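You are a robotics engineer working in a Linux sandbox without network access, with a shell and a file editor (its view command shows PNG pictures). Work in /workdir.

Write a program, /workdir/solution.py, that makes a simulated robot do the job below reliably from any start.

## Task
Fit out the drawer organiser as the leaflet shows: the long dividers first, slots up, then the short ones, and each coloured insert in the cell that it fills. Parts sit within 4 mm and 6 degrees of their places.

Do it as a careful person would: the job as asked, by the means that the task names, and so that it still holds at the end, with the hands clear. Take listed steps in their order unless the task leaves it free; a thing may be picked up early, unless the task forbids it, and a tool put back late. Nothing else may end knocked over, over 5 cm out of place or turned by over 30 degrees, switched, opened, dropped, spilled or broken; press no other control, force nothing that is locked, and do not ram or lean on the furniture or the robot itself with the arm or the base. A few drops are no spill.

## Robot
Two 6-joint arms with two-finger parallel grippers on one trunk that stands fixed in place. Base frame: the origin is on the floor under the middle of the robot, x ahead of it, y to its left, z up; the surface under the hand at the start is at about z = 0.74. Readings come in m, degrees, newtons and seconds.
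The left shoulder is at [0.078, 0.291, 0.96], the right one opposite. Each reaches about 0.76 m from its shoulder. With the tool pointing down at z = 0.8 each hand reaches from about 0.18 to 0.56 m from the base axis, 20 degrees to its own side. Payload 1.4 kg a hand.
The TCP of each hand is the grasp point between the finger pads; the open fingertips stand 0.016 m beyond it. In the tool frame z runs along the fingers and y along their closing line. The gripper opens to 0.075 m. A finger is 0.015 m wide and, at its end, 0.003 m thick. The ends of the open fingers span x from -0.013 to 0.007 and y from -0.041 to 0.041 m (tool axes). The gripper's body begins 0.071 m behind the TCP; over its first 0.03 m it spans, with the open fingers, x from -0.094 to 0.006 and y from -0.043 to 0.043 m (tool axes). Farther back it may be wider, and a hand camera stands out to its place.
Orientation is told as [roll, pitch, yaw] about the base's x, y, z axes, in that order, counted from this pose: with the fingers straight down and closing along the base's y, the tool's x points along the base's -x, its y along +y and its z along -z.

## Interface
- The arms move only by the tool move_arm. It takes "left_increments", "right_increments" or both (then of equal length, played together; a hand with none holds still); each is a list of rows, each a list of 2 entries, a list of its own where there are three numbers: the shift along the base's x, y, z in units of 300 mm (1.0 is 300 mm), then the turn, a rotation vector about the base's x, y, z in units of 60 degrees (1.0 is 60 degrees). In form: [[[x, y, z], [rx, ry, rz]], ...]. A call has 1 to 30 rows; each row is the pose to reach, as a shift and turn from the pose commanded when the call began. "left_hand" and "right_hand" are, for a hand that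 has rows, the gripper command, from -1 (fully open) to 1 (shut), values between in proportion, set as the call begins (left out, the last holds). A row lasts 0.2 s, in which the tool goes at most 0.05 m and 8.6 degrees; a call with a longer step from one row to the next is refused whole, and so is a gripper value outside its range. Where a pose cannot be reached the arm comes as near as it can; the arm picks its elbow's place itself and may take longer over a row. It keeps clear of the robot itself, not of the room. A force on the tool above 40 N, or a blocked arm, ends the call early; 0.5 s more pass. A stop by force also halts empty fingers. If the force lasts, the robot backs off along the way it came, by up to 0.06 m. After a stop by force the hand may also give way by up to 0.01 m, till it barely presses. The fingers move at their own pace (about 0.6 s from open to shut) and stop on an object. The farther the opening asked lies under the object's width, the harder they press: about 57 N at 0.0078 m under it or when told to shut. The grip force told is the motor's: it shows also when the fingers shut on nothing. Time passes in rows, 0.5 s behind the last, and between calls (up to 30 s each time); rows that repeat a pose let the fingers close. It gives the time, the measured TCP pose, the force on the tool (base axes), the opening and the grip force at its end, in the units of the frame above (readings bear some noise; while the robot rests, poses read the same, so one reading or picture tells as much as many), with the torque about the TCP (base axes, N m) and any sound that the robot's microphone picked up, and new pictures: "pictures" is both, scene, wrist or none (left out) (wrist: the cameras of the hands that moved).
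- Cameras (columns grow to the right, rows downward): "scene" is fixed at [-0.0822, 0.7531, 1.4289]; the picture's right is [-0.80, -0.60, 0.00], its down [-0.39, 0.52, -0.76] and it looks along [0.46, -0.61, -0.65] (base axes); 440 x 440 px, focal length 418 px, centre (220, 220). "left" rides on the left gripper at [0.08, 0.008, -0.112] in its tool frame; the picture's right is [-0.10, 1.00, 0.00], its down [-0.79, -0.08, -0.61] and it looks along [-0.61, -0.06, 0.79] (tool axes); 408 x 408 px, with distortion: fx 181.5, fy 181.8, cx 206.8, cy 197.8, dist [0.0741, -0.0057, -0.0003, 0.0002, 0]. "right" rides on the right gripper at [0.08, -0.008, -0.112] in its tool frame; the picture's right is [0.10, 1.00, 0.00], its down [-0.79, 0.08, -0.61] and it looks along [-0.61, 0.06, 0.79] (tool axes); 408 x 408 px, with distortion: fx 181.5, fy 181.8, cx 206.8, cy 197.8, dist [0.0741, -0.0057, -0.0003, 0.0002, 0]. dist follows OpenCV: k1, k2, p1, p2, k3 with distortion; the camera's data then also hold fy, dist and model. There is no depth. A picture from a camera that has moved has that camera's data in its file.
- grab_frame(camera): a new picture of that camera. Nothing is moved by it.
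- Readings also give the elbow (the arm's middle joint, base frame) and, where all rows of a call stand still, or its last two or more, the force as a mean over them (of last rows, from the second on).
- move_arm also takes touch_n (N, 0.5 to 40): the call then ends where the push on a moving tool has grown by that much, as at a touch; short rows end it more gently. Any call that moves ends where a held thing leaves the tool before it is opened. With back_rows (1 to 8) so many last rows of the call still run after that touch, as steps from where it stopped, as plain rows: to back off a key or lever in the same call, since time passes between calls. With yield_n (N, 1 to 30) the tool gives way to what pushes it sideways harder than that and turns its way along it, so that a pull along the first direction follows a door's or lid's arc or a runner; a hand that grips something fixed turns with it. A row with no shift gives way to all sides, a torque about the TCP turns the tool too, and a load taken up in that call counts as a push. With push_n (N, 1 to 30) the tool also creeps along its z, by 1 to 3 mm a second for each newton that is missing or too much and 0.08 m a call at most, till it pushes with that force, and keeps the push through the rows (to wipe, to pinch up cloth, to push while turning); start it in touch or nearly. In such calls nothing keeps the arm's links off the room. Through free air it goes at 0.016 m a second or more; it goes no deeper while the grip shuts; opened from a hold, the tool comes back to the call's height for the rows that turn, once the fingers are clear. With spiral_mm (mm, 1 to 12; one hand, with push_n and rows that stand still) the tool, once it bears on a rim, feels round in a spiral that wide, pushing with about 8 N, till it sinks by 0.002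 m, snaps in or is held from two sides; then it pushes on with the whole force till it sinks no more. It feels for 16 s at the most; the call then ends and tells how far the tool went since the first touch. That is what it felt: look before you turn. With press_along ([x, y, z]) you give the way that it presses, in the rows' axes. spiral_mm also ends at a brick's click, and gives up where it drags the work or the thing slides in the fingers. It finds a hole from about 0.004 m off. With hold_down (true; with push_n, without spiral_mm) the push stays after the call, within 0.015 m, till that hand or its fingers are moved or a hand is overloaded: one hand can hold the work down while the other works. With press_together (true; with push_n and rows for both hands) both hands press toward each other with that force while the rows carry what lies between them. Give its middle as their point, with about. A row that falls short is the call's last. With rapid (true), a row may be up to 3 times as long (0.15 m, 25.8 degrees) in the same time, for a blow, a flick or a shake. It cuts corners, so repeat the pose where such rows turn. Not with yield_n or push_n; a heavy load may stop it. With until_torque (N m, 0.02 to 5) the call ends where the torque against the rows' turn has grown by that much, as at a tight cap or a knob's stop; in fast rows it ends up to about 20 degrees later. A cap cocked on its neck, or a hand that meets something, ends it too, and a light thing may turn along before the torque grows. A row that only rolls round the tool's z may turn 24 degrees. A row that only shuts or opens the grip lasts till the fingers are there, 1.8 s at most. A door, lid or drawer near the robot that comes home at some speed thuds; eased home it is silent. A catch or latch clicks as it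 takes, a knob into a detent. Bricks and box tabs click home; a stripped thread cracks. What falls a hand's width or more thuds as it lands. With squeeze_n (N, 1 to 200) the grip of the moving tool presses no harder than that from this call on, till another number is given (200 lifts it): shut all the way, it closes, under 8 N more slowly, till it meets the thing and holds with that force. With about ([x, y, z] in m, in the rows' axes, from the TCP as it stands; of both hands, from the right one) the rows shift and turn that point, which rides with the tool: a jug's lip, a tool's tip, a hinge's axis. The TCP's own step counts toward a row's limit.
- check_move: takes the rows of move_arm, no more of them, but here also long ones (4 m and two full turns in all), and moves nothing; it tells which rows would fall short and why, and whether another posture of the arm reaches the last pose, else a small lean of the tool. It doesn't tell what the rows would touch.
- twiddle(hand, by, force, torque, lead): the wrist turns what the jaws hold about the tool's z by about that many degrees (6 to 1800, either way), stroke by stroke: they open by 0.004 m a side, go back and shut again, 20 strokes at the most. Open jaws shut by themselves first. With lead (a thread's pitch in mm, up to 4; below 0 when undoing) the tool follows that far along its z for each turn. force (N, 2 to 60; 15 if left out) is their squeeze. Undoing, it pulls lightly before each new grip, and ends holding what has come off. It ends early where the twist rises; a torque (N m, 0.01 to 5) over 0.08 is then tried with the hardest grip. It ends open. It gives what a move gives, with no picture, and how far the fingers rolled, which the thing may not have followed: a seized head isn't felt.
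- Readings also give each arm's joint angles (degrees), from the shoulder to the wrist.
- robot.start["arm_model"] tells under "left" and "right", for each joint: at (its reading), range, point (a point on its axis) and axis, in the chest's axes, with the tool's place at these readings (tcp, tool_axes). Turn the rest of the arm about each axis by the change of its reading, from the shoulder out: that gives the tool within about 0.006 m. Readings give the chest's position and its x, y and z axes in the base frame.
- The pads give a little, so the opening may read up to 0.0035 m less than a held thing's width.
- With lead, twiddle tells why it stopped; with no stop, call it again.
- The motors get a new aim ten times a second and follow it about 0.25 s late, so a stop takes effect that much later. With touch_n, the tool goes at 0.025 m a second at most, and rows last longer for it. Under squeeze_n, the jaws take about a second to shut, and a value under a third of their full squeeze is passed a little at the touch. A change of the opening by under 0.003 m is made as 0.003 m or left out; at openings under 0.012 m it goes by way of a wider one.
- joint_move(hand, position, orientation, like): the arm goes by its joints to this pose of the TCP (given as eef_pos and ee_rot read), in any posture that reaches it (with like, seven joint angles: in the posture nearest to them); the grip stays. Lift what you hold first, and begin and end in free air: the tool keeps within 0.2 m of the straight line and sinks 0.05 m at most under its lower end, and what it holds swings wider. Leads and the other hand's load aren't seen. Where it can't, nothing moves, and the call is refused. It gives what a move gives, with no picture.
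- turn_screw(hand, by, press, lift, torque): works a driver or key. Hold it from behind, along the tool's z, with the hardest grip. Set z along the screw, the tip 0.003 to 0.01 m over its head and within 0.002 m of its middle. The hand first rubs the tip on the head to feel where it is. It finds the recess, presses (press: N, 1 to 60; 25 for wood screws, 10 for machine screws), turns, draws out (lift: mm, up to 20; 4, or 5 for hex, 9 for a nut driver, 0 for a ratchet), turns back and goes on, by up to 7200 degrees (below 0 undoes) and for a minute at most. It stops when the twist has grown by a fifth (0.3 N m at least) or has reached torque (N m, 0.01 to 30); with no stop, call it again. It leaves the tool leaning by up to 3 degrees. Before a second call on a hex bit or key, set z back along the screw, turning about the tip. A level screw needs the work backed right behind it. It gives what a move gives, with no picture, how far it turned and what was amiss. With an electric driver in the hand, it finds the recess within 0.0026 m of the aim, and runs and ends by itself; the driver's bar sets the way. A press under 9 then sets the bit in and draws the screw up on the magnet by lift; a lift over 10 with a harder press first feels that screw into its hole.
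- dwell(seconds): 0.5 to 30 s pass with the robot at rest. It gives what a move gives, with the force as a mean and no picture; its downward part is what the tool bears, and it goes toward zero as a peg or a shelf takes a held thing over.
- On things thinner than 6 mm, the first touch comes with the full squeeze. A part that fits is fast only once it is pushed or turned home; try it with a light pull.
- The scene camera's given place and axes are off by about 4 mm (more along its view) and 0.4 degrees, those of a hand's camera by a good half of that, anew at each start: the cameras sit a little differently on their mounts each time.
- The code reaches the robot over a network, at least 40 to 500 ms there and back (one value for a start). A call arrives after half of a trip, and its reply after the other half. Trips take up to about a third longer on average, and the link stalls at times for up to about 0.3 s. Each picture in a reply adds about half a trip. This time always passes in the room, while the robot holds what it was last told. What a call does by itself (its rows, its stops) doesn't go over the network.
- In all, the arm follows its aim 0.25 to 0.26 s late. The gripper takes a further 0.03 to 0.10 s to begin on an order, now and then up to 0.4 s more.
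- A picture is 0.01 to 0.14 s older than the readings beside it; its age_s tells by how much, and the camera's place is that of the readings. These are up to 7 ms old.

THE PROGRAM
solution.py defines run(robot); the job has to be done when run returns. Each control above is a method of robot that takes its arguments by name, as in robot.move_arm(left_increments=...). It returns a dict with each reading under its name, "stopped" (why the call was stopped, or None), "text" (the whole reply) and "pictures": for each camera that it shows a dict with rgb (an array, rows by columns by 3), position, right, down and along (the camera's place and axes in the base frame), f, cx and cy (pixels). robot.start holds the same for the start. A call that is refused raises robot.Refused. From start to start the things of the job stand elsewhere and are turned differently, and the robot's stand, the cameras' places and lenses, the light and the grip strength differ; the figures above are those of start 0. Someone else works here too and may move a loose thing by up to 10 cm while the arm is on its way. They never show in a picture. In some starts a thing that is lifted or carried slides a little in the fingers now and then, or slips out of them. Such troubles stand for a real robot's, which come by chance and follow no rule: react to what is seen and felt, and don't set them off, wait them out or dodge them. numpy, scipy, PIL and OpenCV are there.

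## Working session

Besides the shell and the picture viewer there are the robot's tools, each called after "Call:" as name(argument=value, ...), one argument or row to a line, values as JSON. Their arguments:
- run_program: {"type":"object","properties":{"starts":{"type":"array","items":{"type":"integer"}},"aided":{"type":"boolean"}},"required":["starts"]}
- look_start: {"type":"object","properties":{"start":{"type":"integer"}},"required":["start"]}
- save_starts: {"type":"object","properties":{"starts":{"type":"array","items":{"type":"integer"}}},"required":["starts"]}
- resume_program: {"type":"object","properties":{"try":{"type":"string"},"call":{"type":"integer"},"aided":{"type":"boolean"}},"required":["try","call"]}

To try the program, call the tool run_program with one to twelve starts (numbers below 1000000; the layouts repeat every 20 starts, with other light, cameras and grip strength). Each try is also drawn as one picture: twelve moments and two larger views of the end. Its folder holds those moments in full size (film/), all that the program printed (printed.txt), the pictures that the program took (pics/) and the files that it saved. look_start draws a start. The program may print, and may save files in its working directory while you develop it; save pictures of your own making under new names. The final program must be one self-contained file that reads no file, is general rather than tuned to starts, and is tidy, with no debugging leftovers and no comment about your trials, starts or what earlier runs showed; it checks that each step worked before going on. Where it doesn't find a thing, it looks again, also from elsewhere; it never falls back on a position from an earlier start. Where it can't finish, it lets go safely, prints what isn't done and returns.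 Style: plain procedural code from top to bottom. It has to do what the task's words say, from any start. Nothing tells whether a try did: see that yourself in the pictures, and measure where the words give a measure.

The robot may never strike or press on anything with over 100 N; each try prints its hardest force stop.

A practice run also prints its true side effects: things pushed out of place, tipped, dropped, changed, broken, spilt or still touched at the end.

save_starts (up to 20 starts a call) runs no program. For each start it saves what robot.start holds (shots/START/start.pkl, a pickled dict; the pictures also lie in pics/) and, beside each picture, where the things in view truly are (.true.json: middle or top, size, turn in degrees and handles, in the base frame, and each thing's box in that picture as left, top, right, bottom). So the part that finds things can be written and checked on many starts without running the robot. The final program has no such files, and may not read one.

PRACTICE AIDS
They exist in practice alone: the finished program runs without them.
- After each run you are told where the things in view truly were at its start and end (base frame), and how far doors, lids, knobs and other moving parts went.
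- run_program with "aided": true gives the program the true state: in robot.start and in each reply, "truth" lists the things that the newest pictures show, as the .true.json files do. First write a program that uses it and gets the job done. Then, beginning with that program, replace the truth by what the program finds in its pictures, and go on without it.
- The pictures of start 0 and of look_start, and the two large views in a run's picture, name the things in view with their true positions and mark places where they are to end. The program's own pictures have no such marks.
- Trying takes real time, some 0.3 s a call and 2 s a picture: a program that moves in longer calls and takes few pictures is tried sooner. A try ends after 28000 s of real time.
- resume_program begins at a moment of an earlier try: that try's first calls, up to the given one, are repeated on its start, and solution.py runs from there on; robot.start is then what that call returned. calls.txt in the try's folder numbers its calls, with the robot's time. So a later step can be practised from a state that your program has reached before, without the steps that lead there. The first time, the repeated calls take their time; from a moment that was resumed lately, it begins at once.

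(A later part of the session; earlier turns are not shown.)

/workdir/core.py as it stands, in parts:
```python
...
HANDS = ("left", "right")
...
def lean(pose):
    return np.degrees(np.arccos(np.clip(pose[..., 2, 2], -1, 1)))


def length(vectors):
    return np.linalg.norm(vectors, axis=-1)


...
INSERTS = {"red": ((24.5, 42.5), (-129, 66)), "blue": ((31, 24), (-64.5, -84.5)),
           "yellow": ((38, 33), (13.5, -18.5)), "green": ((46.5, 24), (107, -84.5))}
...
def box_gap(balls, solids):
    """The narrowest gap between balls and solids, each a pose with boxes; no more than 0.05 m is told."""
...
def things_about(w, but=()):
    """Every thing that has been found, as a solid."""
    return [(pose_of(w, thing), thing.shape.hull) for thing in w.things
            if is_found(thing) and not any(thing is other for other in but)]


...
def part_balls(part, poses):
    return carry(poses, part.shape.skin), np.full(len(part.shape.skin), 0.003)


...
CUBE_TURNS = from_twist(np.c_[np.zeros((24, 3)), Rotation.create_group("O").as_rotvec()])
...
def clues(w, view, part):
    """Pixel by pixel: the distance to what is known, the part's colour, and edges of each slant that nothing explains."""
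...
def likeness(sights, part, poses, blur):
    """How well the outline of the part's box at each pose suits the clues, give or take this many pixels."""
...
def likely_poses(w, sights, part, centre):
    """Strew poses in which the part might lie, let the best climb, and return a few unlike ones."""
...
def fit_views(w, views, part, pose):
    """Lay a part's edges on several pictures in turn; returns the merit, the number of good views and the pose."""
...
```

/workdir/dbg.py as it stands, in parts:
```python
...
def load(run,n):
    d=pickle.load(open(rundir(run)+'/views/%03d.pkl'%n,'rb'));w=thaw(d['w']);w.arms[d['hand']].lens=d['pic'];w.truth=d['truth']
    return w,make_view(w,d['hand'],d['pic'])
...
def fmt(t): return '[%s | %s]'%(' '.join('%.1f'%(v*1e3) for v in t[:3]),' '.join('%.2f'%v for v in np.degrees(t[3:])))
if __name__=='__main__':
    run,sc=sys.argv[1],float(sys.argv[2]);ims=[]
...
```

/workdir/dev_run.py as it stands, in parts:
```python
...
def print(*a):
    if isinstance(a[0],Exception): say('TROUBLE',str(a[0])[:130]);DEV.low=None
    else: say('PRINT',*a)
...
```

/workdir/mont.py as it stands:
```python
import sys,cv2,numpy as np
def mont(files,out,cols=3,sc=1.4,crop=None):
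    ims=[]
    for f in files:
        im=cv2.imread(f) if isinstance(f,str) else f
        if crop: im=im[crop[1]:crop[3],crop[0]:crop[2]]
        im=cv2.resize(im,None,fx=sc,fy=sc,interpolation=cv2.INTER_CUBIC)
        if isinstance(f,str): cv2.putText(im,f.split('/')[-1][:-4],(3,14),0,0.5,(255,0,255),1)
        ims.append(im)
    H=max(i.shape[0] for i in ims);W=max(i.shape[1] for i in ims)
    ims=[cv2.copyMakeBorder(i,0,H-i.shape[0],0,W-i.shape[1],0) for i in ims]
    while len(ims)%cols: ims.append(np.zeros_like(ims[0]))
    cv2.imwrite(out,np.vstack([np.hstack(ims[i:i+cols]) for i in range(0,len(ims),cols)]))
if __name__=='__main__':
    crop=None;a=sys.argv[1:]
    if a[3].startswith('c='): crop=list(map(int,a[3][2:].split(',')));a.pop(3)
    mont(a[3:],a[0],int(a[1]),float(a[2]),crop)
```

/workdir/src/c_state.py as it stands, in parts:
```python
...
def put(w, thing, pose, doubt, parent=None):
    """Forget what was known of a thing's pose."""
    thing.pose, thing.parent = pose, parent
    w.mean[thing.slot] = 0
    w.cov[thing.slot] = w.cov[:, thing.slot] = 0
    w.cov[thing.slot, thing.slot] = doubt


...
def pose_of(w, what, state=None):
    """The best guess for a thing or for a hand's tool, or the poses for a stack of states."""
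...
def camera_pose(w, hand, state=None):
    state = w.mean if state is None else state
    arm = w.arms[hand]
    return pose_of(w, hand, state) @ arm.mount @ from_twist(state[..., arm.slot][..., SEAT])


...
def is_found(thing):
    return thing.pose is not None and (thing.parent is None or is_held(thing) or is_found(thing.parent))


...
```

Call:
run_program(
  starts=[22,25,28,20,24,31,32,33,35,36,38,41],
  aided=true,
)

```text
start 22: the program ran to its end; ended at 962 s after 575 calls; force stops 0; side effects: none; picture: runs/028_start22/film.png
truly, at the start (base frame, m): bamboo case middle [0.572, -0.169, 0.769], turned 0.0 degrees; long divider middle [0.536, 0.314, 0.774], turned 3.0 degrees; long divider middle [0.539, 0.267, 0.774], turned -177.0 degrees; short divider middle [0.541, 0.219, 0.774], turned 3.0 degrees; short divider middle [0.544, 0.171, 0.774], turned 3.0 degrees; short divider middle [0.546, 0.123, 0.774], turned -177.0 degrees; red insert middle [0.545, -0.407, 0.783], turned 73.0 degrees; yellow insert middle [0.687, -0.519, 0.783], turned 128.0 degrees; green insert middle [0.451, -0.551, 0.783], turned -21.0 degrees; blue insert middle [0.675, -0.422, 0.783], turned 12.0 degrees; divider board middle [0.541, 0.219, 0.752], turned -87.0 degrees
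truly, at the end (base frame, m): bamboo case middle [0.566, -0.162, 0.769], turned 3.0 degrees; long divider middle [0.565, -0.143, 0.773], turned 3.0 degrees; long divider middle [0.568, -0.218, 0.773], turned 3.0 degrees; short divider middle [0.466, -0.167, 0.773], turned 93.0 degrees; short divider middle [0.622, -0.159, 0.773], turned 93.0 degrees; short divider middle [0.537, -0.163, 0.773], turned 93.0 degrees; red insert middle [0.432, -0.102, 0.782], turned -177.0 degrees; yellow insert middle [0.579, -0.18, 0.782], turned -177.0 degrees; green insert middle [0.678, -0.241, 0.782], turned 3.0 degrees; blue insert middle [0.505, -0.25, 0.782], turned 2.0 degrees; divider board middle [0.541, 0.219, 0.752], turned -87.0 degrees; bin board middle [0.575, -0.498, 0.744], turned -94.0 degrees

start 25: the program ran to its end; ended at 1050 s after 634 calls; force stops 0; side effects: none; picture: runs/028_start25/film.png
truly, at the start (base frame, m): bamboo case middle [0.428, -0.035, 0.769], turned 85.0 degrees; long divider middle [0.412, 0.406, 0.774], turned 7.0 degrees; long divider middle [0.417, 0.358, 0.774], turned -173.0 degrees; short divider middle [0.423, 0.311, 0.774], turned 7.0 degrees; short divider middle [0.428, 0.263, 0.774], turned 7.0 degrees; short divider middle [0.434, 0.215, 0.774], turned -173.0 degrees; red insert middle [0.476, -0.287, 0.783], turned 143.0 degrees; yellow insert middle [0.557, -0.427, 0.782], turned 135.0 degrees; green insert middle [0.291, -0.399, 0.782], turned 13.0 degrees; blue insert middle [0.454, -0.485, 0.781], turned 78.0 degrees; bin board middle [0.425, -0.354, 0.744], turned -93.0 degrees; divider board middle [0.423, 0.311, 0.752], turned -83.0 degrees
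truly, at the end (base frame, m): bamboo case middle [0.424, -0.035, 0.769], turned 83.0 degrees; long divider middle [0.479, -0.041, 0.773], turned 83.0 degrees; long divider middle [0.404, -0.032, 0.773], turned 83.0 degrees; short divider middle [0.42, -0.064, 0.773], turned 173.0 degrees; short divider middle [0.43, 0.021, 0.773], turned 173.0 degrees; short divider middle [0.411, -0.134, 0.773], turned 173.0 degrees; red insert middle [0.342, -0.155, 0.782], turned -98.0 degrees; yellow insert middle [0.443, -0.023, 0.782], turned -97.0 degrees; green insert middle [0.519, 0.063, 0.782], turned 83.0 degrees; blue insert middle [0.5, -0.11, 0.782], turned 83.0 degrees; divider board middle [0.423, 0.311, 0.752], turned -83.0 degrees; bin board middle [0.425, -0.354, 0.744], turned -93.0 degrees; leaflet middle [0.725, -0.101, 0.873], turned -98.0 degrees

start 28: the program ran to its end; ended at 870 s after 511 calls; force stops 0; side effects: none; picture: runs/028_start28/film.png
truly, at the start (base frame, m): bamboo case middle [0.524, -0.088, 0.769], turned -94.0 degrees; long divider middle [0.441, 0.322, 0.774], turned 2.0 degrees; long divider middle [0.442, 0.274, 0.774], turned -178.0 degrees; short divider middle [0.444, 0.226, 0.774], turned 2.0 degrees; short divider middle [0.445, 0.178, 0.774], turned 2.0 degrees; short divider middle [0.446, 0.13, 0.774], turned -178.0 degrees; red insert middle [0.393, -0.373, 0.783], turned -85.0 degrees; yellow insert middle [0.498, -0.499, 0.783], turned -180.0 degrees; green insert middle [0.343, -0.483, 0.783], turned -106.0 degrees; blue insert middle [0.476, -0.317, 0.783], turned 5.0 degrees; bin board middle [0.458, -0.428, 0.744], turned -85.0 degrees; divider board middle [0.444, 0.226, 0.752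], turned -88.0 degrees
truly, at the end (base frame, m): bamboo case middle [0.524, -0.088, 0.769], turned -94.0 degrees; long divider middle [0.469, -0.084, 0.773], turned -94.0 degrees; long divider middle [0.544, -0.089, 0.773], turned -94.0 degrees; short divider middle [0.531, 0.012, 0.773], turned -4.0 degrees; short divider middle [0.527, -0.059, 0.773], turned -4.0 degrees; short divider middle [0.521, -0.144, 0.773], turned -4.0 degrees; red insert middle [0.599, 0.035, 0.782], turned -94.0 degrees; yellow insert middle [0.506, -0.1, 0.782], turned -94.0 degrees; green insert middle [0.434, -0.19, 0.782], turned 86.0 degrees; blue insert middle [0.445, -0.02, 0.782], turned 86.0 degrees; divider board middle [0.443, 0.227, 0.752], turned -88.0 degrees; bin board middle [0.458, -0.428, 0.744], turned -85.0 degrees

start 20: the program ran to its end; ended at 1134 s after 597 calls; force stops 0; side effects: none; picture: runs/028_start20/film.png
truly, at the start (base frame, m): bamboo case middle [0.383, 0.053, 0.769], turned -89.0 degrees; long divider middle [0.437, 0.495, 0.774], turned -9.0 degrees; long divider middle [0.429, 0.447, 0.774], turned 171.0 degrees; short divider middle [0.421, 0.4, 0.774], turned -9.0 degrees; short divider middle [0.413, 0.353, 0.774], turned -9.0 degrees; short divider middle [0.405, 0.305, 0.774], turned 171.0 degrees; red insert middle [0.388, -0.225, 0.783], turned -133.0 degrees; yellow insert middle [0.538, -0.366, 0.783], turned 140.0 degrees; green insert middle [0.381, -0.341, 0.783], turned 123.0 degrees; blue insert middle [0.565, -0.217, 0.78], turned 82.0 degrees; divider board middle [0.421, 0.4, 0.752], turned -99.0 degrees; bin board middle [0.424, -0.25, 0.744], turned -92.0 degrees
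truly, at the end (base frame, m): bamboo case middle [0.377, 0.054, 0.769], turned -88.0 degrees; long divider middle [0.396, 0.055, 0.773], turned -88.0 degrees; long divider middle [0.321, 0.052, 0.773], turned -88.0 degrees; short divider middle [0.379, -0.002, 0.773], turned 2.0 degrees; short divider middle [0.376, 0.083, 0.773], turned 2.0 degrees; short divider middle [0.373, 0.154, 0.773], turned 2.0 degrees; red insert middle [0.437, 0.184, 0.782], turned -88.0 degrees; yellow insert middle [0.359, 0.039, 0.782], turned -88.0 degrees; green insert middle [0.297, -0.056, 0.782], turned -88.0 degrees; blue insert middle [0.291, 0.116, 0.782], turned -89.0 degrees; bin board middle [0.424, -0.25, 0.744], turned -92.0 degrees; divider board middle [0.421, 0.401, 0.752], turned -99.0 degrees

start 24: the program ran to its end; ended at 1071 s after 667 calls; force stops 0; side effects: none; picture: runs/028_start24/film.png
truly, at the start (base frame, m): bamboo case middle [0.402, 0.073, 0.769], turned -5.0 degrees; long divider middle [0.401, 0.493, 0.774], turned 0.0 degrees; long divider middle [0.402, 0.445, 0.774], turned -180.0 degrees; short divider middle [0.402, 0.397, 0.774], turned 0.0 degrees; short divider middle [0.402, 0.349, 0.774], turned 0.0 degrees; short divider middle [0.402, 0.301, 0.774], turned -180.0 degrees; red insert middle [0.42, -0.359, 0.783], turned 2.0 degrees; yellow insert middle [0.506, -0.316, 0.783], turned 111.0 degrees; green insert middle [0.342, -0.371, 0.783], turned 104.0 degrees; blue insert middle [0.472, -0.157, 0.783], turned 159.0 degrees; bin board middle [0.402, -0.267, 0.744], turned -83.0 degrees; divider board middle [0.402, 0.397, 0.752], turned -90.0 degrees; leaflet middle [0.724, 0.087, 0.873], turned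 -83.0 degrees
truly, at the end (base frame, m): bamboo case middle [0.4, 0.084, 0.769], turned -3.0 degrees; long divider middle [0.396, 0.028, 0.773], turned -3.0 degrees; long divider middle [0.4, 0.102, 0.773], turned -3.0 degrees; short divider middle [0.371, 0.085, 0.773], turned 87.0 degrees; short divider middle [0.456, 0.081, 0.773], turned 87.0 degrees; short divider middle [0.3, 0.088, 0.773], turned 87.0 degrees; red insert middle [0.273, 0.155, 0.782], turned 177.0 degrees; yellow insert middle [0.411, 0.064, 0.782], turned 177.0 degrees; green insert middle [0.501, -0.007, 0.782], turned 176.0 degrees; blue insert middle [0.329, 0.003, 0.782], turned 177.0 degrees; bin board middle [0.402, -0.267, 0.744], turned -83.0 degrees; divider board middle [0.402, 0.397, 0.752], turned -90.0 degrees

start 31: the program ran to its end; ended at 715 s after 418 calls; force stops 0; side effects: none; picture: runs/028_start31/film.png
truly, at the start (base frame, m): bamboo case middle [0.404, -0.096, 0.769], turned -178.0 degrees; long divider middle [0.436, 0.331, 0.774], turned -2.0 degrees; long divider middle [0.434, 0.283, 0.774], turned 178.0 degrees; short divider middle [0.433, 0.235, 0.774], turned -2.0 degrees; short divider middle [0.432, 0.187, 0.774], turned -2.0 degrees; short divider middle [0.43, 0.139, 0.774], turned 178.0 degrees; red insert middle [0.304, -0.326, 0.783], turned -140.0 degrees; yellow insert middle [0.498, -0.529, 0.783], turned 62.0 degrees; green insert middle [0.317, -0.504, 0.783], turned 29.0 degrees; blue insert middle [0.51, -0.416, 0.783], turned 175.0 degrees; bin board middle [0.406, -0.419, 0.744], turned -107.0 degrees; divider board middle [0.433, 0.235, 0.752], turned -92.0 degrees; leaflet middle [0.718, -0.09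, 0.873], turned -90.0 degrees
truly, at the end (base frame, m): bamboo case middle [0.404, -0.096, 0.769], turned -178.0 degrees; long divider middle [0.405, -0.116, 0.773], turned -178.0 degrees; long divider middle [0.402, -0.041, 0.773], turned -178.0 degrees; short divider middle [0.348, -0.099, 0.773], turned -88.0 degrees; short divider middle [0.433, -0.095, 0.773], turned -88.0 degrees; short divider middle [0.504, -0.093, 0.773], turned -88.0 degrees; red insert middle [0.536, -0.157, 0.782], turned -177.0 degrees; yellow insert middle [0.39, -0.078, 0.782], turned -178.0 degrees; green insert middle [0.295, -0.016, 0.782], turned 1.0 degrees; blue insert middle [0.466, -0.009, 0.782], turned -179.0 degrees; divider board middle [0.433, 0.236, 0.752], turned -92.0 degrees; bin board middle [0.406, -0.419, 0.744], turned -107.0 degrees; leaflet middle [0.718, -0.09, 0.873], turned -90.0 degrees

start 32: the program ran to its end; ended at 934 s after 516 calls; force stops 0; side effects: none; picture: runs/028_start32/film.png
truly, at the start (base frame, m): bamboo case middle [0.504, -0.036, 0.769], turned -93.0 degrees; long divider middle [0.481, 0.384, 0.774], turned -1.0 degrees; long divider middle [0.48, 0.336, 0.774], turned 179.0 degrees; short divider middle [0.479, 0.288, 0.774], turned -1.0 degrees; short divider middle [0.478, 0.24, 0.774], turned -1.0 degrees; short divider middle [0.477, 0.192, 0.774], turned 179.0 degrees; red insert middle [0.403, -0.299, 0.783], turned -136.0 degrees; yellow insert middle [0.473, -0.479, 0.783], turned 3.0 degrees; green insert middle [0.338, -0.402, 0.783], turned 10.0 degrees; blue insert middle [0.585, -0.397, 0.78], turned -94.0 degrees; divider board middle [0.479, 0.288, 0.752], turned -91.0 degrees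; bin board middle [0.442, -0.385, 0.744], turned -87.0 degrees
truly, at the end (base frame, m): bamboo case middle [0.507, -0.04, 0.769], turned -94.0 degrees; long divider middle [0.451, -0.035, 0.773], turned -94.0 degrees; long divider middle [0.526, -0.041, 0.773], turned -94.0 degrees; short divider middle [0.509, -0.011, 0.773], turned -4.0 degrees; short divider middle [0.515, 0.06, 0.773], turned -5.0 degrees; short divider middle [0.503, -0.096, 0.773], turned -5.0 degrees; red insert middle [0.583, 0.082, 0.782], turned -95.0 degrees; yellow insert middle [0.489, -0.053, 0.782], turned 85.0 degrees; green insert middle [0.415, -0.139, 0.782], turned 85.0 degrees; blue insert middle [0.428, 0.031, 0.782], turned 86.0 degrees; bin board middle [0.442, -0.385, 0.744], turned -87.0 degrees; divider board middle [0.479, 0.288, 0.752], turned -91.0 degrees

start 33: the program ran to its end; ended at 695 s after 463 calls; force stops 0; side effects: none; picture: runs/028_start33/film.png
truly, at the start (base frame, m): bamboo case middle [0.478, -0.021, 0.769], turned -87.0 degrees; long divider middle [0.419, 0.41, 0.774], turned -2.0 degrees; long divider middle [0.418, 0.362, 0.774], turned 178.0 degrees; short divider middle [0.416, 0.314, 0.774], turned -2.0 degrees; short divider middle [0.415, 0.266, 0.774], turned -2.0 degrees; short divider middle [0.413, 0.218, 0.774], turned 178.0 degrees; red insert middle [0.296, -0.269, 0.781], turned 19.0 degrees; yellow insert middle [0.477, -0.391, 0.783], turned -58.0 degrees; green insert middle [0.342, -0.448, 0.783], turned 100.0 degrees; blue insert middle [0.453, -0.255, 0.783], turned 100.0 degrees; divider board middle [0.416, 0.314, 0.752], turned -92.0 degrees; bin board middle [0.428, -0.351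, 0.744], turned -94.0 degrees
truly, at the end (base frame, m): bamboo case middle [0.478, -0.021, 0.769], turned -87.0 degrees; long divider middle [0.422, -0.024, 0.773], turned -87.0 degrees; long divider middle [0.497, -0.02, 0.773], turned -87.0 degrees; short divider middle [0.473, 0.079, 0.773], turned 3.0 degrees; short divider middle [0.476, 0.008, 0.773], turned 3.0 degrees; short divider middle [0.481, -0.077, 0.773], turned 3.0 degrees; red insert middle [0.536, 0.112, 0.782], turned 92.0 degrees; yellow insert middle [0.461, -0.035, 0.782], turned 93.0 degrees; green insert middle [0.401, -0.132, 0.782], turned -87.0 degrees; blue insert middle [0.391, 0.037, 0.782], turned -87.0 degrees; divider board middle [0.413, 0.307, 0.752], turned -93.0 degrees; bin board middle [0.428, -0.351, 0.744], turned -94.0 degrees

start 35: the program ran to its end; ended at 741 s after 475 calls; force stops 0; side effects: none; picture: runs/028_start35/film.png
truly, at the start (base frame, m): bamboo case middle [0.507, -0.033, 0.769], turned -82.0 degrees; long divider middle [0.532, 0.398, 0.774], turned 1.0 degrees; long divider middle [0.533, 0.35, 0.774], turned -179.0 degrees; short divider middle [0.534, 0.302, 0.774], turned 1.0 degrees; short divider middle [0.535, 0.254, 0.774], turned 1.0 degrees; short divider middle [0.536, 0.206, 0.774], turned -179.0 degrees; red insert middle [0.392, -0.291, 0.783], turned -126.0 degrees; yellow insert middle [0.621, -0.46, 0.781], turned -99.0 degrees; green insert middle [0.403, -0.44, 0.783], turned 7.0 degrees; blue insert middle [0.557, -0.285, 0.783], turned -30.0 degrees; bin board middle [0.499, -0.371, 0.744], turned -102.0 degrees; divider board middle [0.534, 0.302, 0.752], turned -89.0 degrees
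truly, at the end (base frame, m): bamboo case middle [0.507, -0.033, 0.769], turned -82.0 degrees; long divider middle [0.526, -0.03, 0.773], turned -82.0 degrees; long divider middle [0.452, -0.041, 0.773], turned -82.0 degrees; short divider middle [0.493, 0.066, 0.773], turned 8.0 degrees; short divider middle [0.503, -0.005, 0.773], turned 8.0 degrees; short divider middle [0.515, -0.089, 0.773], turned 8.0 degrees; red insert middle [0.554, 0.104, 0.782], turned -83.0 degrees; yellow insert middle [0.49, -0.049, 0.782], turned -83.0 degrees; green insert middle [0.438, -0.15, 0.782], turned 98.0 degrees; blue insert middle [0.416, 0.018, 0.782], turned 98.0 degrees; bin board middle [0.499, -0.371, 0.744], turned -102.0 degrees; divider board middle [0.534, 0.302, 0.752], turned -89.0 degrees

start 36: the program ran to its end; ended at 704 s after 459 calls; force stops 0; side effects: none; picture: runs/028_start36/film.png
truly, at the start (base frame, m): bamboo case middle [0.451, -0.124, 0.769], turned -88.0 degrees; long divider middle [0.455, 0.302, 0.774], turned -2.0 degrees; long divider middle [0.454, 0.254, 0.774], turned 178.0 degrees; short divider middle [0.453, 0.206, 0.774], turned -2.0 degrees; short divider middle [0.451, 0.158, 0.774], turned -2.0 degrees; short divider middle [0.45, 0.11, 0.774], turned 178.0 degrees; red insert middle [0.467, -0.395, 0.783], turned -41.0 degrees; yellow insert middle [0.557, -0.565, 0.783], turned 138.0 degrees; green insert middle [0.442, -0.518, 0.783], turned -125.0 degrees; blue insert middle [0.589, -0.37, 0.783], turned 25.0 degrees; divider board middle [0.453, 0.206, 0.752], turned -92.0 degrees; bin board middle [0.469, -0.45, 0.744], turned -100.0 degrees
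truly, at the end (base frame, m): bamboo case middle [0.451, -0.124, 0.769], turned -88.0 degrees; long divider middle [0.47, -0.124, 0.773], turned -88.0 degrees; long divider middle [0.395, -0.126, 0.773], turned -88.0 degrees; short divider middle [0.448, -0.025, 0.773], turned 2.0 degrees; short divider middle [0.45, -0.096, 0.773], turned 2.0 degrees; short divider middle [0.452, -0.181, 0.773], turned 2.0 degrees; red insert middle [0.512, 0.007, 0.782], turned -88.0 degrees; yellow insert middle [0.434, -0.139, 0.782], turned -89.0 degrees; green insert middle [0.371, -0.234, 0.782], turned 92.0 degrees; blue insert middle [0.365, -0.063, 0.782], turned 90.0 degrees; divider board middle [0.453, 0.206, 0.752], turned -92.0 degrees; bin board middle [0.469, -0.45, 0.744], turned -100.0 degrees

start 38: the program ran to its end; ended at 906 s after 416 calls; force stops 0; side effects: none; picture: runs/028_start38/film.png
truly, at the start (base frame, m): bamboo case middle [0.426, 0.031, 0.769], turned -90.0 degrees; long divider middle [0.428, 0.456, 0.774], turned -3.0 degrees; long divider middle [0.425, 0.408, 0.774], turned 177.0 degrees; short divider middle [0.422, 0.36, 0.774], turned -3.0 degrees; short divider middle [0.419, 0.312, 0.774], turned -3.0 degrees; short divider middle [0.416, 0.264, 0.774], turned 177.0 degrees; red insert middle [0.321, -0.243, 0.783], turned -93.0 degrees; yellow insert middle [0.474, -0.349, 0.783], turned -111.0 degrees; green insert middle [0.296, -0.431, 0.781], turned -107.0 degrees; blue insert middle [0.485, -0.222, 0.783], turned -31.0 degrees; divider board middle [0.422, 0.36, 0.752], turned -93.0 degrees; bin board middle [0.377, -0.306, 0.744], turned -93.0 degrees
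truly, at the end (base frame, m): bamboo case middle [0.368, 0.028, 0.769], turned -90.0 degrees; long divider middle [0.429, 0.462, 0.774], turned -4.0 degrees; long divider middle [0.426, 0.414, 0.774], turned 176.0 degrees; short divider middle [0.423, 0.366, 0.774], turned -4.0 degrees; short divider middle [0.42, 0.318, 0.774], turned -4.0 degrees; short divider middle [0.416, 0.27, 0.774], turned 176.0 degrees; red insert middle [0.321, -0.243, 0.783], turned -93.0 degrees; yellow insert middle [0.474, -0.349, 0.783], turned -111.0 degrees; green insert middle [0.296, -0.431, 0.781], turned -107.0 degrees; blue insert middle [0.485, -0.222, 0.783], turned -31.0 degrees; bin board middle [0.377, -0.306, 0.744], turned -93.0 degrees; divider board middle [0.423, 0.366, 0.752], turned -94.0 degrees

start 41: the program ran to its end; ended at 798 s after 532 calls; force stops 0; side effects: none; picture: runs/028_start41/film.png
truly, at the start (base frame, m): bamboo case middle [0.466, -0.138, 0.769], turned -94.0 degrees; long divider middle [0.428, 0.293, 0.774], turned -5.0 degrees; long divider middle [0.423, 0.245, 0.774], turned 175.0 degrees; short divider middle [0.419, 0.198, 0.774], turned -5.0 degrees; short divider middle [0.415, 0.15, 0.774], turned -5.0 degrees; short divider middle [0.411, 0.102, 0.774], turned 175.0 degrees; red insert middle [0.376, -0.394, 0.783], turned 109.0 degrees; yellow insert middle [0.553, -0.573, 0.783], turned 104.0 degrees; green insert middle [0.417, -0.522, 0.783], turned -68.0 degrees; blue insert middle [0.488, -0.384, 0.783], turned -75.0 degrees; bin board middle [0.444, -0.481, 0.744], turned -81.0 degrees; divider board middle [0.419, 0.198, 0.752], turned -95.0 degrees; leaflet middle [0.721, -0.145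, 0.873], turned -93.0 degrees
truly, at the end (base frame, m): bamboo case middle [0.465, -0.136, 0.769], turned -94.0 degrees; long divider middle [0.41, -0.132, 0.773], turned -94.0 degrees; long divider middle [0.485, -0.138, 0.773], turned -94.0 degrees; short divider middle [0.473, -0.037, 0.773], turned -4.0 degrees; short divider middle [0.468, -0.108, 0.773], turned -4.0 degrees; short divider middle [0.461, -0.193, 0.773], turned -4.0 degrees; red insert middle [0.54, -0.014, 0.782], turned 86.0 degrees; yellow insert middle [0.445, -0.15, 0.782], turned -94.0 degrees; green insert middle [0.373, -0.237, 0.782], turned 85.0 degrees; blue insert middle [0.386, -0.066, 0.782], turned 87.0 degrees; divider board middle [0.419, 0.198, 0.752], turned -95.0 degrees; bin board middle [0.444, -0.481, 0.744], turned -81.0 degrees; leaflet middle [0.721, -0.145, 0.873], turned -93.0 degrees
```

```bash
cd /workdir; python3 summ.py 028 | cut -c1-900
```

```text
028_start20 > l1R(2/2@66) l0L > > s4L s3L s2L [red has moved]@332 {SETDOWN blue}@359 beR ywR(2/1@419) gnR drag40 rdR drag6 RESULT OK | 597 calls, 1221s, ns0
028_start22 {MOVED red insert [0.545, -0.407, 0.783] 73.0 [0.547, -0.501, 0.783] 74.0}@43 drag54 > l1R drag80 l0L > s2R s4L(2/1@237) > s3R [red has moved]@360 beR(3/2@380) ywR gnR rdR drag5 RESULT OK | 575 calls, 1104s, ns5
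028_start24 l0L > [l1R 2/7 long does not go in]@243 [left was stopped: out of reach]@269 drag67 > > l1R s4L(2/2@385) s2L s3L rdR beR ywR gnR drag5 RESULT OK | 667 calls, 1338s, ns4
028_start25 drag95 > l0R [left was stopped: stopped in row 7 (left hand): held thing left tool;]@113 {FOUND long1 [417. 359. 774.] hd -173 lean 1 off 1 -173.0 0}@136 l1L s4L > > s2L > > s3L(5/5@348) rdR beR ywR gnR drag3 RESULT OK | 634 calls, 1225s, ns13
028_start28 l0L(4/4@46) > l1R s2L s3L > s4R(2/2@309) rdR beR ywR gnR RESULT OK | 511 calls, 1033s, ns0
028_start31 l1L l1R l0L(2/1@126) s4R s3L s2L rdR beR ywR gnR RESULT OK | 418 calls, 862s, ns1
028_start32 drag27 [left was stopped: stopped in row 8 (left hand): held thing left tool;]@63 {FOUND long0 [478. 385. 774.] hd -1 lean 1 off 2 -1.0 0}@82 l0L > l1R [short has moved]@180 s2L(2/2@202) > s4R s3L rdR {SETDOWN blue}@376 beR ywR gnR drag-3 RESULT OK | 516 calls, 1079s, ns15
028_start33 l0L > l1R s2L s3L(2/1@167) [short is not where it should be]@200 {FOUND short4 [416. 235. 782.] hd 178 lean 121 off 19 178.0 0}@219 {MOVED divider board [0.416, 0.314, 0.752] -92.0 [0.417, 0.316, 0.787] -91.0}@229 [short is not where it should be]@229 {MOVED divider board [0.417, 0.316, 0.787] -91.0 [0.413, 0.307, 0.752] -92.0}@230 {FOUND short4 [336. 279. 765.] hd 177 lean 59 off 1 177.0 58}@249 s4R rdL beR ywR gnR RESULT OK | 463 calls, 895s, ns14
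028_start35 > l1R l0L(2/3@107) s2L s3L > s4R rdR {MOVED blue insert [0.557, -0.285, 0.783] -30.0 [0.508, -0.351, 0.783] -30.0}@338 [blue has moved]@339 ywR [green has moved]@388 beR gnR RESULT OK | 475 calls, 901s, ns1
028_start36 > l1R l0L s2L(4/3@141) s3L > s4R rdR beR ywR gnR RESULT OK | 459 calls, 898s, ns2
028_start38 [left was stopped: stopped in row 7 (left hand): held thing left tool;]@52 {FOUND long0 [427. 472. 782.] hd -3 lean 135 off 17 -3.0 0}@70 [left missed long part]@77 drag59 [left missed long part]@163 [left does not get to long part]@356 [left missed long part]@401 PRINT not done: a long divider is not in its place PRINT not done: a long divider is not in its place PRINT not done: a short divider is not in its place PRINT not done: a short divider is not in its place PRINT not done: a short divider is not in its place PRINT not done: a red insert is not in its place PRINT not done: a blue insert is not in its place PRINT not done: a yellow insert is not in its place PRINT not done: a green insert is not in its place PRINT not done: the case is not back where it stood RESULT CHECK ([774, 774, 774, 774, 774], [783, 783, 783, 781]) open 9 | 416 calls, 1049s, ns5
028_start41 l0L(3/3@44) > l1R s2L s3L [left was stopped: stopped in row 1 (right hand): held thing left tool;]@249 {FOUND short4 [405. 59. 747.] hd 176 lean 102 off 2 176.0 102}@267 [short is not where it should be]@267 {FOUND short4 [406. 59. 747.] hd 176 lean 102 off 2 176.0 102}@286 > > s4R rdR beR ywR gnR RESULT OK | 532 calls, 974s, ns1
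```

```bash
cd /workdir && grep -n -A42 "TROUBLE" runs/028_start38/log.txt | head -64 | cut -c1-140; echo; grep -B22 -A3 -m1 "TROUBLE" runs/028_start33/log.txt | cut -c1-140;  grep -A24 -m1 "HUNT" runs/028_start33/log.txt | grep -E "snap|FOUND|HUNT"
```

```text
115: 52 TROUBLE the left arm was stopped: stopped in row 7 (left hand): the held thing left the tool; the commanded pose is now the measured
116- 60 snap 18 left t=119 cam [  8.3  11.  101.4]
117- 60     learn case q0.72 n553 s1 [1.3 0.2 0.7 | 0.04 -0.16 -0.01]
118- 62 snap 19 left t=122 cam [ 29.7   7.4 100. ]
119- 62     learn rack q0.79 n915 s5 [0.4 0.8 -0.1 | 0.09 -0.01 0.06]
120- 62 HUNT long0 [426.37 458.5  836.66]
121- 64 snap 20 left t=125 cam [53.  29.3 91.8]
122- 64     learn rack q0.58 n475 s6 [0.2 0.7 0.6 | 0.11 -0.03 -0.13]
123- 66 snap 21 left t=130 cam [28.9 31.6 94.1]
124- 66     learn rack q0.55 n338 s1 [0.5 -0.1 0.4 | 0.02 -0.06 -0.07]
125- 68 snap 22 left t=136 cam [26.7 57.4 91.8]
126- 68     learn case q0.64 n195 s1 [-0.2 0.1 -0.1 | -0.04 0.00 0.06]
127- 68     learn rack q0.67 n770 s7 [0.5 -0.0 -0.1 | 0.00 -0.03 -0.09]
128- 70 snap 23 right t=141 cam [ 18.1  21.8 105.7]
129- 70     learn case q0.65 n202 s4 [-0.7 -2.4 -0.2 | -0.09 -0.11 0.16]
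130- 70     learn rack q0.68 n829 s6 [-0.7 0.4 1.2 | 0.12 0.08 0.05]
131- 70 FOUND long0 [427. 472. 782.] hd -3 lean 135 off 17 -3.0 0
132- 70 TAKE left long0 15,-14,0/-30:0
133- 73 snap 24 left t=166 cam [30.  56.3 85.5]
134- 73     learn case q0.60 n187 s0 [0.1 0.1 0.3 | 0.05 -0.00 -0.02]
135- 73     learn rack q0.67 n487 s16 [-0.5 -1.1 0.0 | -0.06 0.22 0.06]
136- 73     learn long0 q0.60 n141 s1 [0.0 -1.9 1.1 | 0.25 0.10 0.12]
137- 76 snap 25 left t=171 cam [31.9 53.7 82.9]
138- 76     learn case q0.62 n157 s3 [0.4 -1.0 -0.6 | -0.01 0.05 -0.13]
139- 76     learn rack q0.66 n353 s4 [0.1 0.5 0.3 | 0.06 -0.02 -0.01]
140- 76     NOT SEEN long0
141: 77 TROUBLE the left hand missed the long part
142- 89 snap 26 left t=192 cam [11.  14.9 99.5]
143- 89     learn case q0.72 n572 s4 [0.8 -0.2 0.2 | 0.06 0.03 -0.15]
144- 91 snap 27 left t=196 cam [32.2 14.  92.3]
145- 91     learn rack q0.71 n823 s3 [0.5 0.3 -0.1 | 0.03 -0.05 0.06]
146- 91 TAKE left long0 -45,-14,0/-30:0
147- 94 snap 28 left t=221 cam [23.9 56.7 85.6]
148- 94     learn case q0.67 n240 s4 [1.1 -0.3 1.7 | -0.08 -0.17 -0.01]
149- 94     learn rack q0.56 n571 s29 [-0.2 0.4 -0.7 | -0.12 0.02 0.02]
150- 94     learn long0 q0.52 n163 s2 [-0.3 -0.1 0.2 | 0.30 -0.05 -0.08]
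151- 99 snap 29 left t=228 cam [26.1 53.8 82.6]
152- 99     learn case q0.69 n191 s8 [1.7 -1.5 0.9 | -0.21 -0.26 -0.07]
153- 99     learn rack q0.65 n424 s11 [0.7 0.4 -0.1 | 0.04 -0.15 -0.04]
154- 99     learn long0 q0.43 n152 s0 [-1.8 -0.8 0.7 | 0.40 -0.27 0.50]
155:100 TROUBLE the left hand missed the long part
156-111 snap 30 left t=245 cam [11.7 -5.3 98. ]
157-111     learn case q0.72 n582 s0 [-0.0 -0.3 -0.2 | -0.03 0.00 0.01]
158-113 snap 31 left t=248 cam [ 14.7  19.9 104.2]
159-113     learn rack q0.71 n1006 s19 [-2.8 -1.1 -4.2 | -0.10 0.56 -0.10]
160-115 snap 32 left t=253 cam [14.7 14.7 97.9]
161-115     learn case q0.76 n593 s1 [15.1 -7.7 8.0 | -0.38 -2.48 -1.26]
162-115     votes case 630.4 -92
163-115     learn rack q0.83 n70 s0 [6.7 -4.3 -0.0 | -0.00 0.01 -1.74]
164-115     learn red q0.77 n149 s0 [-3.7 3.0 -1.1 | 0.18 -1.50 -1.16]
165-115     votes red 119.3 86
166-115     learn blue q0.75 n72 s0 [3.7 3.1 0.9 | -0.45 -0.46 -1.79]
167-115     votes blue 141.7 145
168-115     learn yellow q0.74 n102 s0 [-1.5 1.1 1.8 | -1.48 0.23 -3.02]
169-115     votes yellow 36.8 66
170-115     learn green q0.73 n111 s1 [-7.9 -1.6 -3.7 | -2.18 -1.12 -2.25]
171-115     votes green 107.9 71
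172-117 snap 33 left t=256 cam [21.1 28.3 99.3]
173-117     learn case q0.70 n547 s4 [1.8 -2.5 -0.3 | 0.12 -0.01 -0.21]
174-117     votes case 681.4 -90
175-117     learn rack q0.75 n141 s9 [-0.1 0.9 0.2 | 0.00 0.04 -0.11]
176-117     learn red q0.71 n133 s1 [0.6 0.4 0.4 | -0.04 -0.05 0.07]
177-117     votes red 157.1 87
178-117     learn blue q0.79 n61 s3 [-5.1 1.2 -1.6 | -0.17 0.06 0.25]

193     learn case q0.72 n567 s4 [0.2 -0.2 -0.4 | 0.03 0.08 -0.00]
193     locate rack False
193     NOT SEEN rack
193     learn short3 q0.54 n44 s0 [-0.0 0.0 -0.0 | -0.01 0.00 0.01]
193   feet seen l -0.6 -0.8 0.4 | -0.6 -0.5 1.1
193     learn case q0.56 n647 s3 [0.0 0.0 -0.0 | -0.00 -0.00 -0.01]
193     locate rack False
193     NOT SEEN rack
193     learn short3 q0.71 n147 s0 [0.0 -0.0 -0.0 | 0.00 0.02 -0.02]
193   feet seen r -0.6 -0.8 0.5 | -0.6 -0.6 1.0
197 snap 77 right t=288 cam [ 42.  -28.8  93.3]
197     learn case q0.64 n708 s2 [1.2 0.6 -0.0 | -0.00 -0.00 -0.01]
197     locate rack False
197     NOT SEEN rack
197     learn short3 q0.78 n166 s2 [-0.6 0.1 0.1 | 0.16 0.07 -0.05]
197 LOWERED [0.0 0.0 0.0 | 0.00 -0.00 -0.00]
197 TAKE left short4 60,0,9/180:-48
200 snap 78 left t=295 cam [27.9 23.1 82.8]
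200     learn case q0.63 n650 s5 [-0.3 -0.8 -1.5 | -0.15 0.17 -0.03]
200     locate rack False
200     NOT SEEN rack
200     NOT SEEN short4
200 TROUBLE the short part is not where it should be
208 snap 79 right t=309 cam [20.  -8.2 97.9]
208     learn case q0.69 n1180 s3 [-0.6 -0.8 -0.5 | -0.08 0.05 -0.00]
210 snap 80 left t=312 cam [ 20.1  33.2 101.3]
210 HUNT short4 [499.03 167.86 774.  ]
212 snap 81 left t=316 cam [46.9 37.  93.6]
214 snap 82 left t=320 cam [41.  33.1 92.2]
216 snap 83 left t=324 cam [54.5 30.6 97.8]
219 snap 84 right t=328 cam [39.5 -1.7 94.1]
219 FOUND short4 [416. 235. 782.] hd 178 lean 121 off 19 178.0 0
224 snap 85 left t=347 cam [35.5 33.3 92.1]
227 snap 86 left t=351 cam [35.5 30.8 88.3]
```

```bash
cd /workdir && grep -B4 -A2 "locate rack True" runs/028_start33/log.txt | cut -c1-140 | tail -22; for f in runs/028_start*; do echo -n "$f: "; grep -E "^ *([3-9][0-9]|[0-9]{3}) +locate" $f/log.txt | awk '{print $3,$4}' | sort | uniq -c | tr '\n' ' '; echo; done; python3 dbg.py 028_start38 2 20r 21r 22r 23r
```

```text
  8 snap 1 left t=9 cam [ 25.3  30.8 106.1]
  8     learn rack q0.67 n1056 s4 [-6.4 3.4 6.7 | -0.06 -2.84 -2.58]
  8     locate rack True
  8     learn case q0.69 n381 s13 [-25.9 -6.1 1.8 | 0.14 -0.27 -3.75]
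  8     locate case True
--
178     learn short3 q0.53 n72 s0 [-0.0 0.0 -0.0 | 0.00 0.00 0.01]
178   feet seen l -1.0 1.2 52.6 | -1.0 1.4 51.8
178     learn case q0.60 n558 s1 [0.3 0.9 -0.0 | -0.02 0.02 -0.00]
178     learn rack q0.53 n21 s7 [-37.5 30.7 0.0 | 0.00 -0.00 -1.61]
178     locate rack True
178     learn short3 q0.69 n203 s0 [0.9 -0.0 -0.1 | 0.01 0.39 0.07]
178   feet seen r -1.1 1.4 53.3 | -1.2 1.9 51.0
--
208 snap 79 right t=309 cam [20.  -8.2 97.9]
208     learn case q0.69 n1180 s3 [-0.6 -0.8 -0.5 | -0.08 0.05 -0.00]
210 snap 80 left t=312 cam [ 20.1  33.2 101.3]
210     learn rack q0.80 n149 s17 [-60.1 -3.2 2.2 | -0.01 -0.35 1.56]
210     locate rack True
210 HUNT short4 [499.03 167.86 774.  ]
212 snap 81 left t=316 cam [46.9 37.  93.6]
runs/028_start20:       5 case False       1 rack False       1 red True       1 yellow False 
runs/028_start22:       1 case False       1 red True 
runs/028_start24:      11 case False       1 green False       1 rack False       1 red False       2 yellow False 
runs/028_start25:      13 rack False       2 rack True 
runs/028_start28:       1 red False       1 yellow False 
runs/028_start31:       1 blue False       1 rack False       1 yellow False 
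runs/028_start32:       5 case False      22 rack False       3 rack True 
runs/028_start33:      15 rack False       2 rack True       3 red False 
runs/028_start35:       1 blue True       1 green True       1 rack False       3 yellow False 
runs/028_start36:       2 red False       1 yellow False 
runs/028_start38:       2 rack False       1 red False 
runs/028_start41:       1 rack False       2 rack True       1 yellow False 
```

View /workdir/v/a.png

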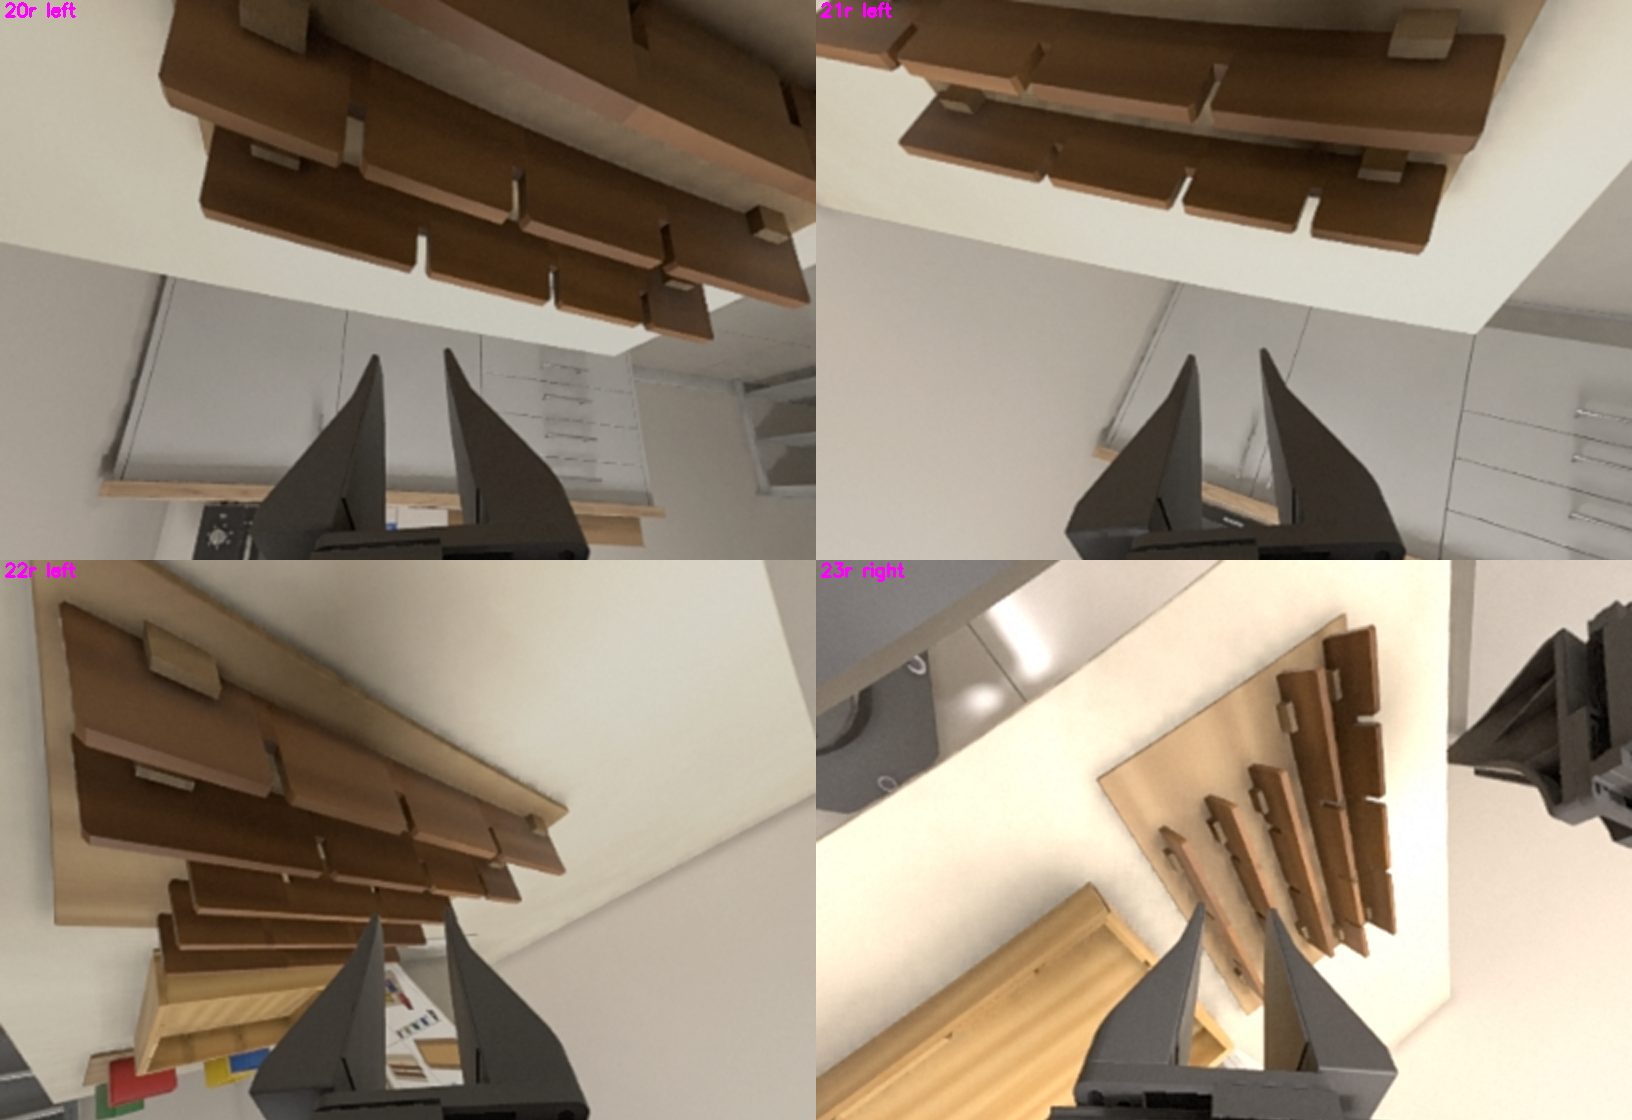

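```bash
cd /workdir && cat > t44.py <<'E'
# replay every hunt found in the logs
from dbg import *
import re,os
NAMES={'long':'long divider','short':'short divider',**{c:c+' insert' for c in INSERTS}}
def hunts(pat):
    for f in sorted(glob.glob(f'runs/{pat}/log.txt')):
        cur=None
        for l in open(f):
            a=l.split()
            if len(a)>2 and a[1]=='HUNT': cur=[a[2],[]]
            elif cur and len(a)>2 and a[1]=='snap': cur[1].append(int(a[2]))
            elif cur and len(a)>2 and a[1] in('FOUND','TROUBLE'): yield f.split('/')[1],cur[0],cur[1],l.strip();cur=None
def setup(run,name,ns):
    w,_=load(run,ns[-1]+1);part=w.dividers[int(name[-1])] if name[-1].isdigit() else w.kinds[name][0]
    put(w,part,None,0);sights=[];T=[]
    for n in ns:
        w1,v=load(run,n);w2,_=load(run,n+1)
        for h in HANDS: w2.arms[h].q,w2.arms[h].slack,w2.arms[h].lens=w1.arms[h].q,w1.arms[h].slack,w1.arms[h].lens
        v.camera=camera_pose(w2,v.hand);sights.append(clues(w,v,part));T+=w1.truth.get(NAMES[part.name],[])
    others=[pose_of(w,t)[:3,3] for t in w.kinds[part.name] if is_found(t)]
    t=max(T,key=lambda t:min([length(o-t['centre']) for o in others],default=1))
    return w,part,sights,t
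if __name__=='__main__':
    for run,name,ns,line in hunts(sys.argv[1]):
        w,part,sights,t=setup(run,name,ns[-4:]);print(run,name,ns,line,t['centre'])
        views=[c.view for c in sights];half=part.shape.bounds[1];alike=CUBE_TURNS[np.abs(np.abs(CUBE_TURNS[:,:3,:3])@half-half).max(1)<.006]
        solids=w.furniture[:1]+things_about(w)
        for pose in ([part.origin] if part.origin is not None else [])+likely_poses(w,sights,part,part.last[:3,3]):
            m,g,p=max((fit_views(w,views,part,pose@a) for a in alike),key=lambda f:f[0])
            print('   off %.0f lean %.0f like %.2f -> merit %.0f good %d off %.0f lean %.0f gap %.1f'%(1e3*length(pose[:3,3]-t['centre']),lean(pose),likeness(sights,part,pose[None],2)[0],m,g,1e3*length(p[:3,3]-t['centre']),lean(p),1e3*box_gap(part_balls(part,p),solids)))
E
time python3 t44.py '028_start3[283]'
```

```text
028_start32 long0 [22, 23, 24, 25] 82 FOUND long0 [478. 385. 774.] hd -1 lean 1 off 2 -1.0 0 [0.477, 0.384, 0.774]
   off 6 lean 0 like 1.54 -> merit 629 good 4 off 2 lean 1 gap -0.2
   off 3 lean 4 like 1.75 -> merit 630 good 4 off 2 lean 1 gap -0.2
028_start33 short4 [81, 82, 83, 84] 219 FOUND short4 [416. 235. 782.] hd 178 lean 121 off 19 178.0 0 [0.413, 0.218, 0.774]
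   off 431 lean 74 like 1.31 -> merit 21 good 1 off 431 lean 66 gap 18.6
   off 24 lean 121 like 1.23 -> merit 137 good 2 off 19 lean 121 gap -1.5
   off 5 lean 178 like 1.19 -> merit 374 good 4 off 2 lean 0 gap -1.5
   off 7 lean 21 like 1.04 -> merit 374 good 4 off 2 lean 0 gap -1.5
028_start33 short4 [89, 90, 91, 92] 249 FOUND short4 [336. 279. 765.] hd 177 lean 59 off 1 177.0 58 [0.335, 0.278, 0.765]
   off 92 lean 121 like -0.65 -> merit -75 good 0 off 92 lean 59 gap -1.3
   off 3 lean 63 like 1.07 -> merit 266 good 4 off 2 lean 59 gap 0.5
   off 21 lean 113 like 0.82 -> merit 147 good 2 off 18 lean 59 gap 0.4
   off 32 lean 69 like 0.76 -> merit 151 good 3 off 38 lean 66 gap -1.4
   off 95 lean 110 like 0.74 -> merit 31 good 0 off 97 lean 59 gap -7.5
028_start38 long0 [20, 21, 22, 23] 70 FOUND long0 [427. 472. 782.] hd -3 lean 135 off 17 -3.0 0 [0.426, 0.456, 0.774]
   off 2 lean 0 like 1.41 -> merit 574 good 4 off 1 lean 0 gap -1.0
   off 17 lean 47 like 1.79 -> merit 203 good 2 off 17 lean 135 gap 10.2
   off 22 lean 133 like 1.78 -> merit 88 good 1 off 19 lean 135 gap 9.2
   off 17 lean 47 like 1.76 -> merit 206 good 2 off 17 lean 135 gap 10.1
   off 2 lean 171 like 1.72 -> merit 572 good 4 off 1 lean 0 gap -1.0
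real	1m7.823s
user	1m42.818s
sys	0m1.301s
```

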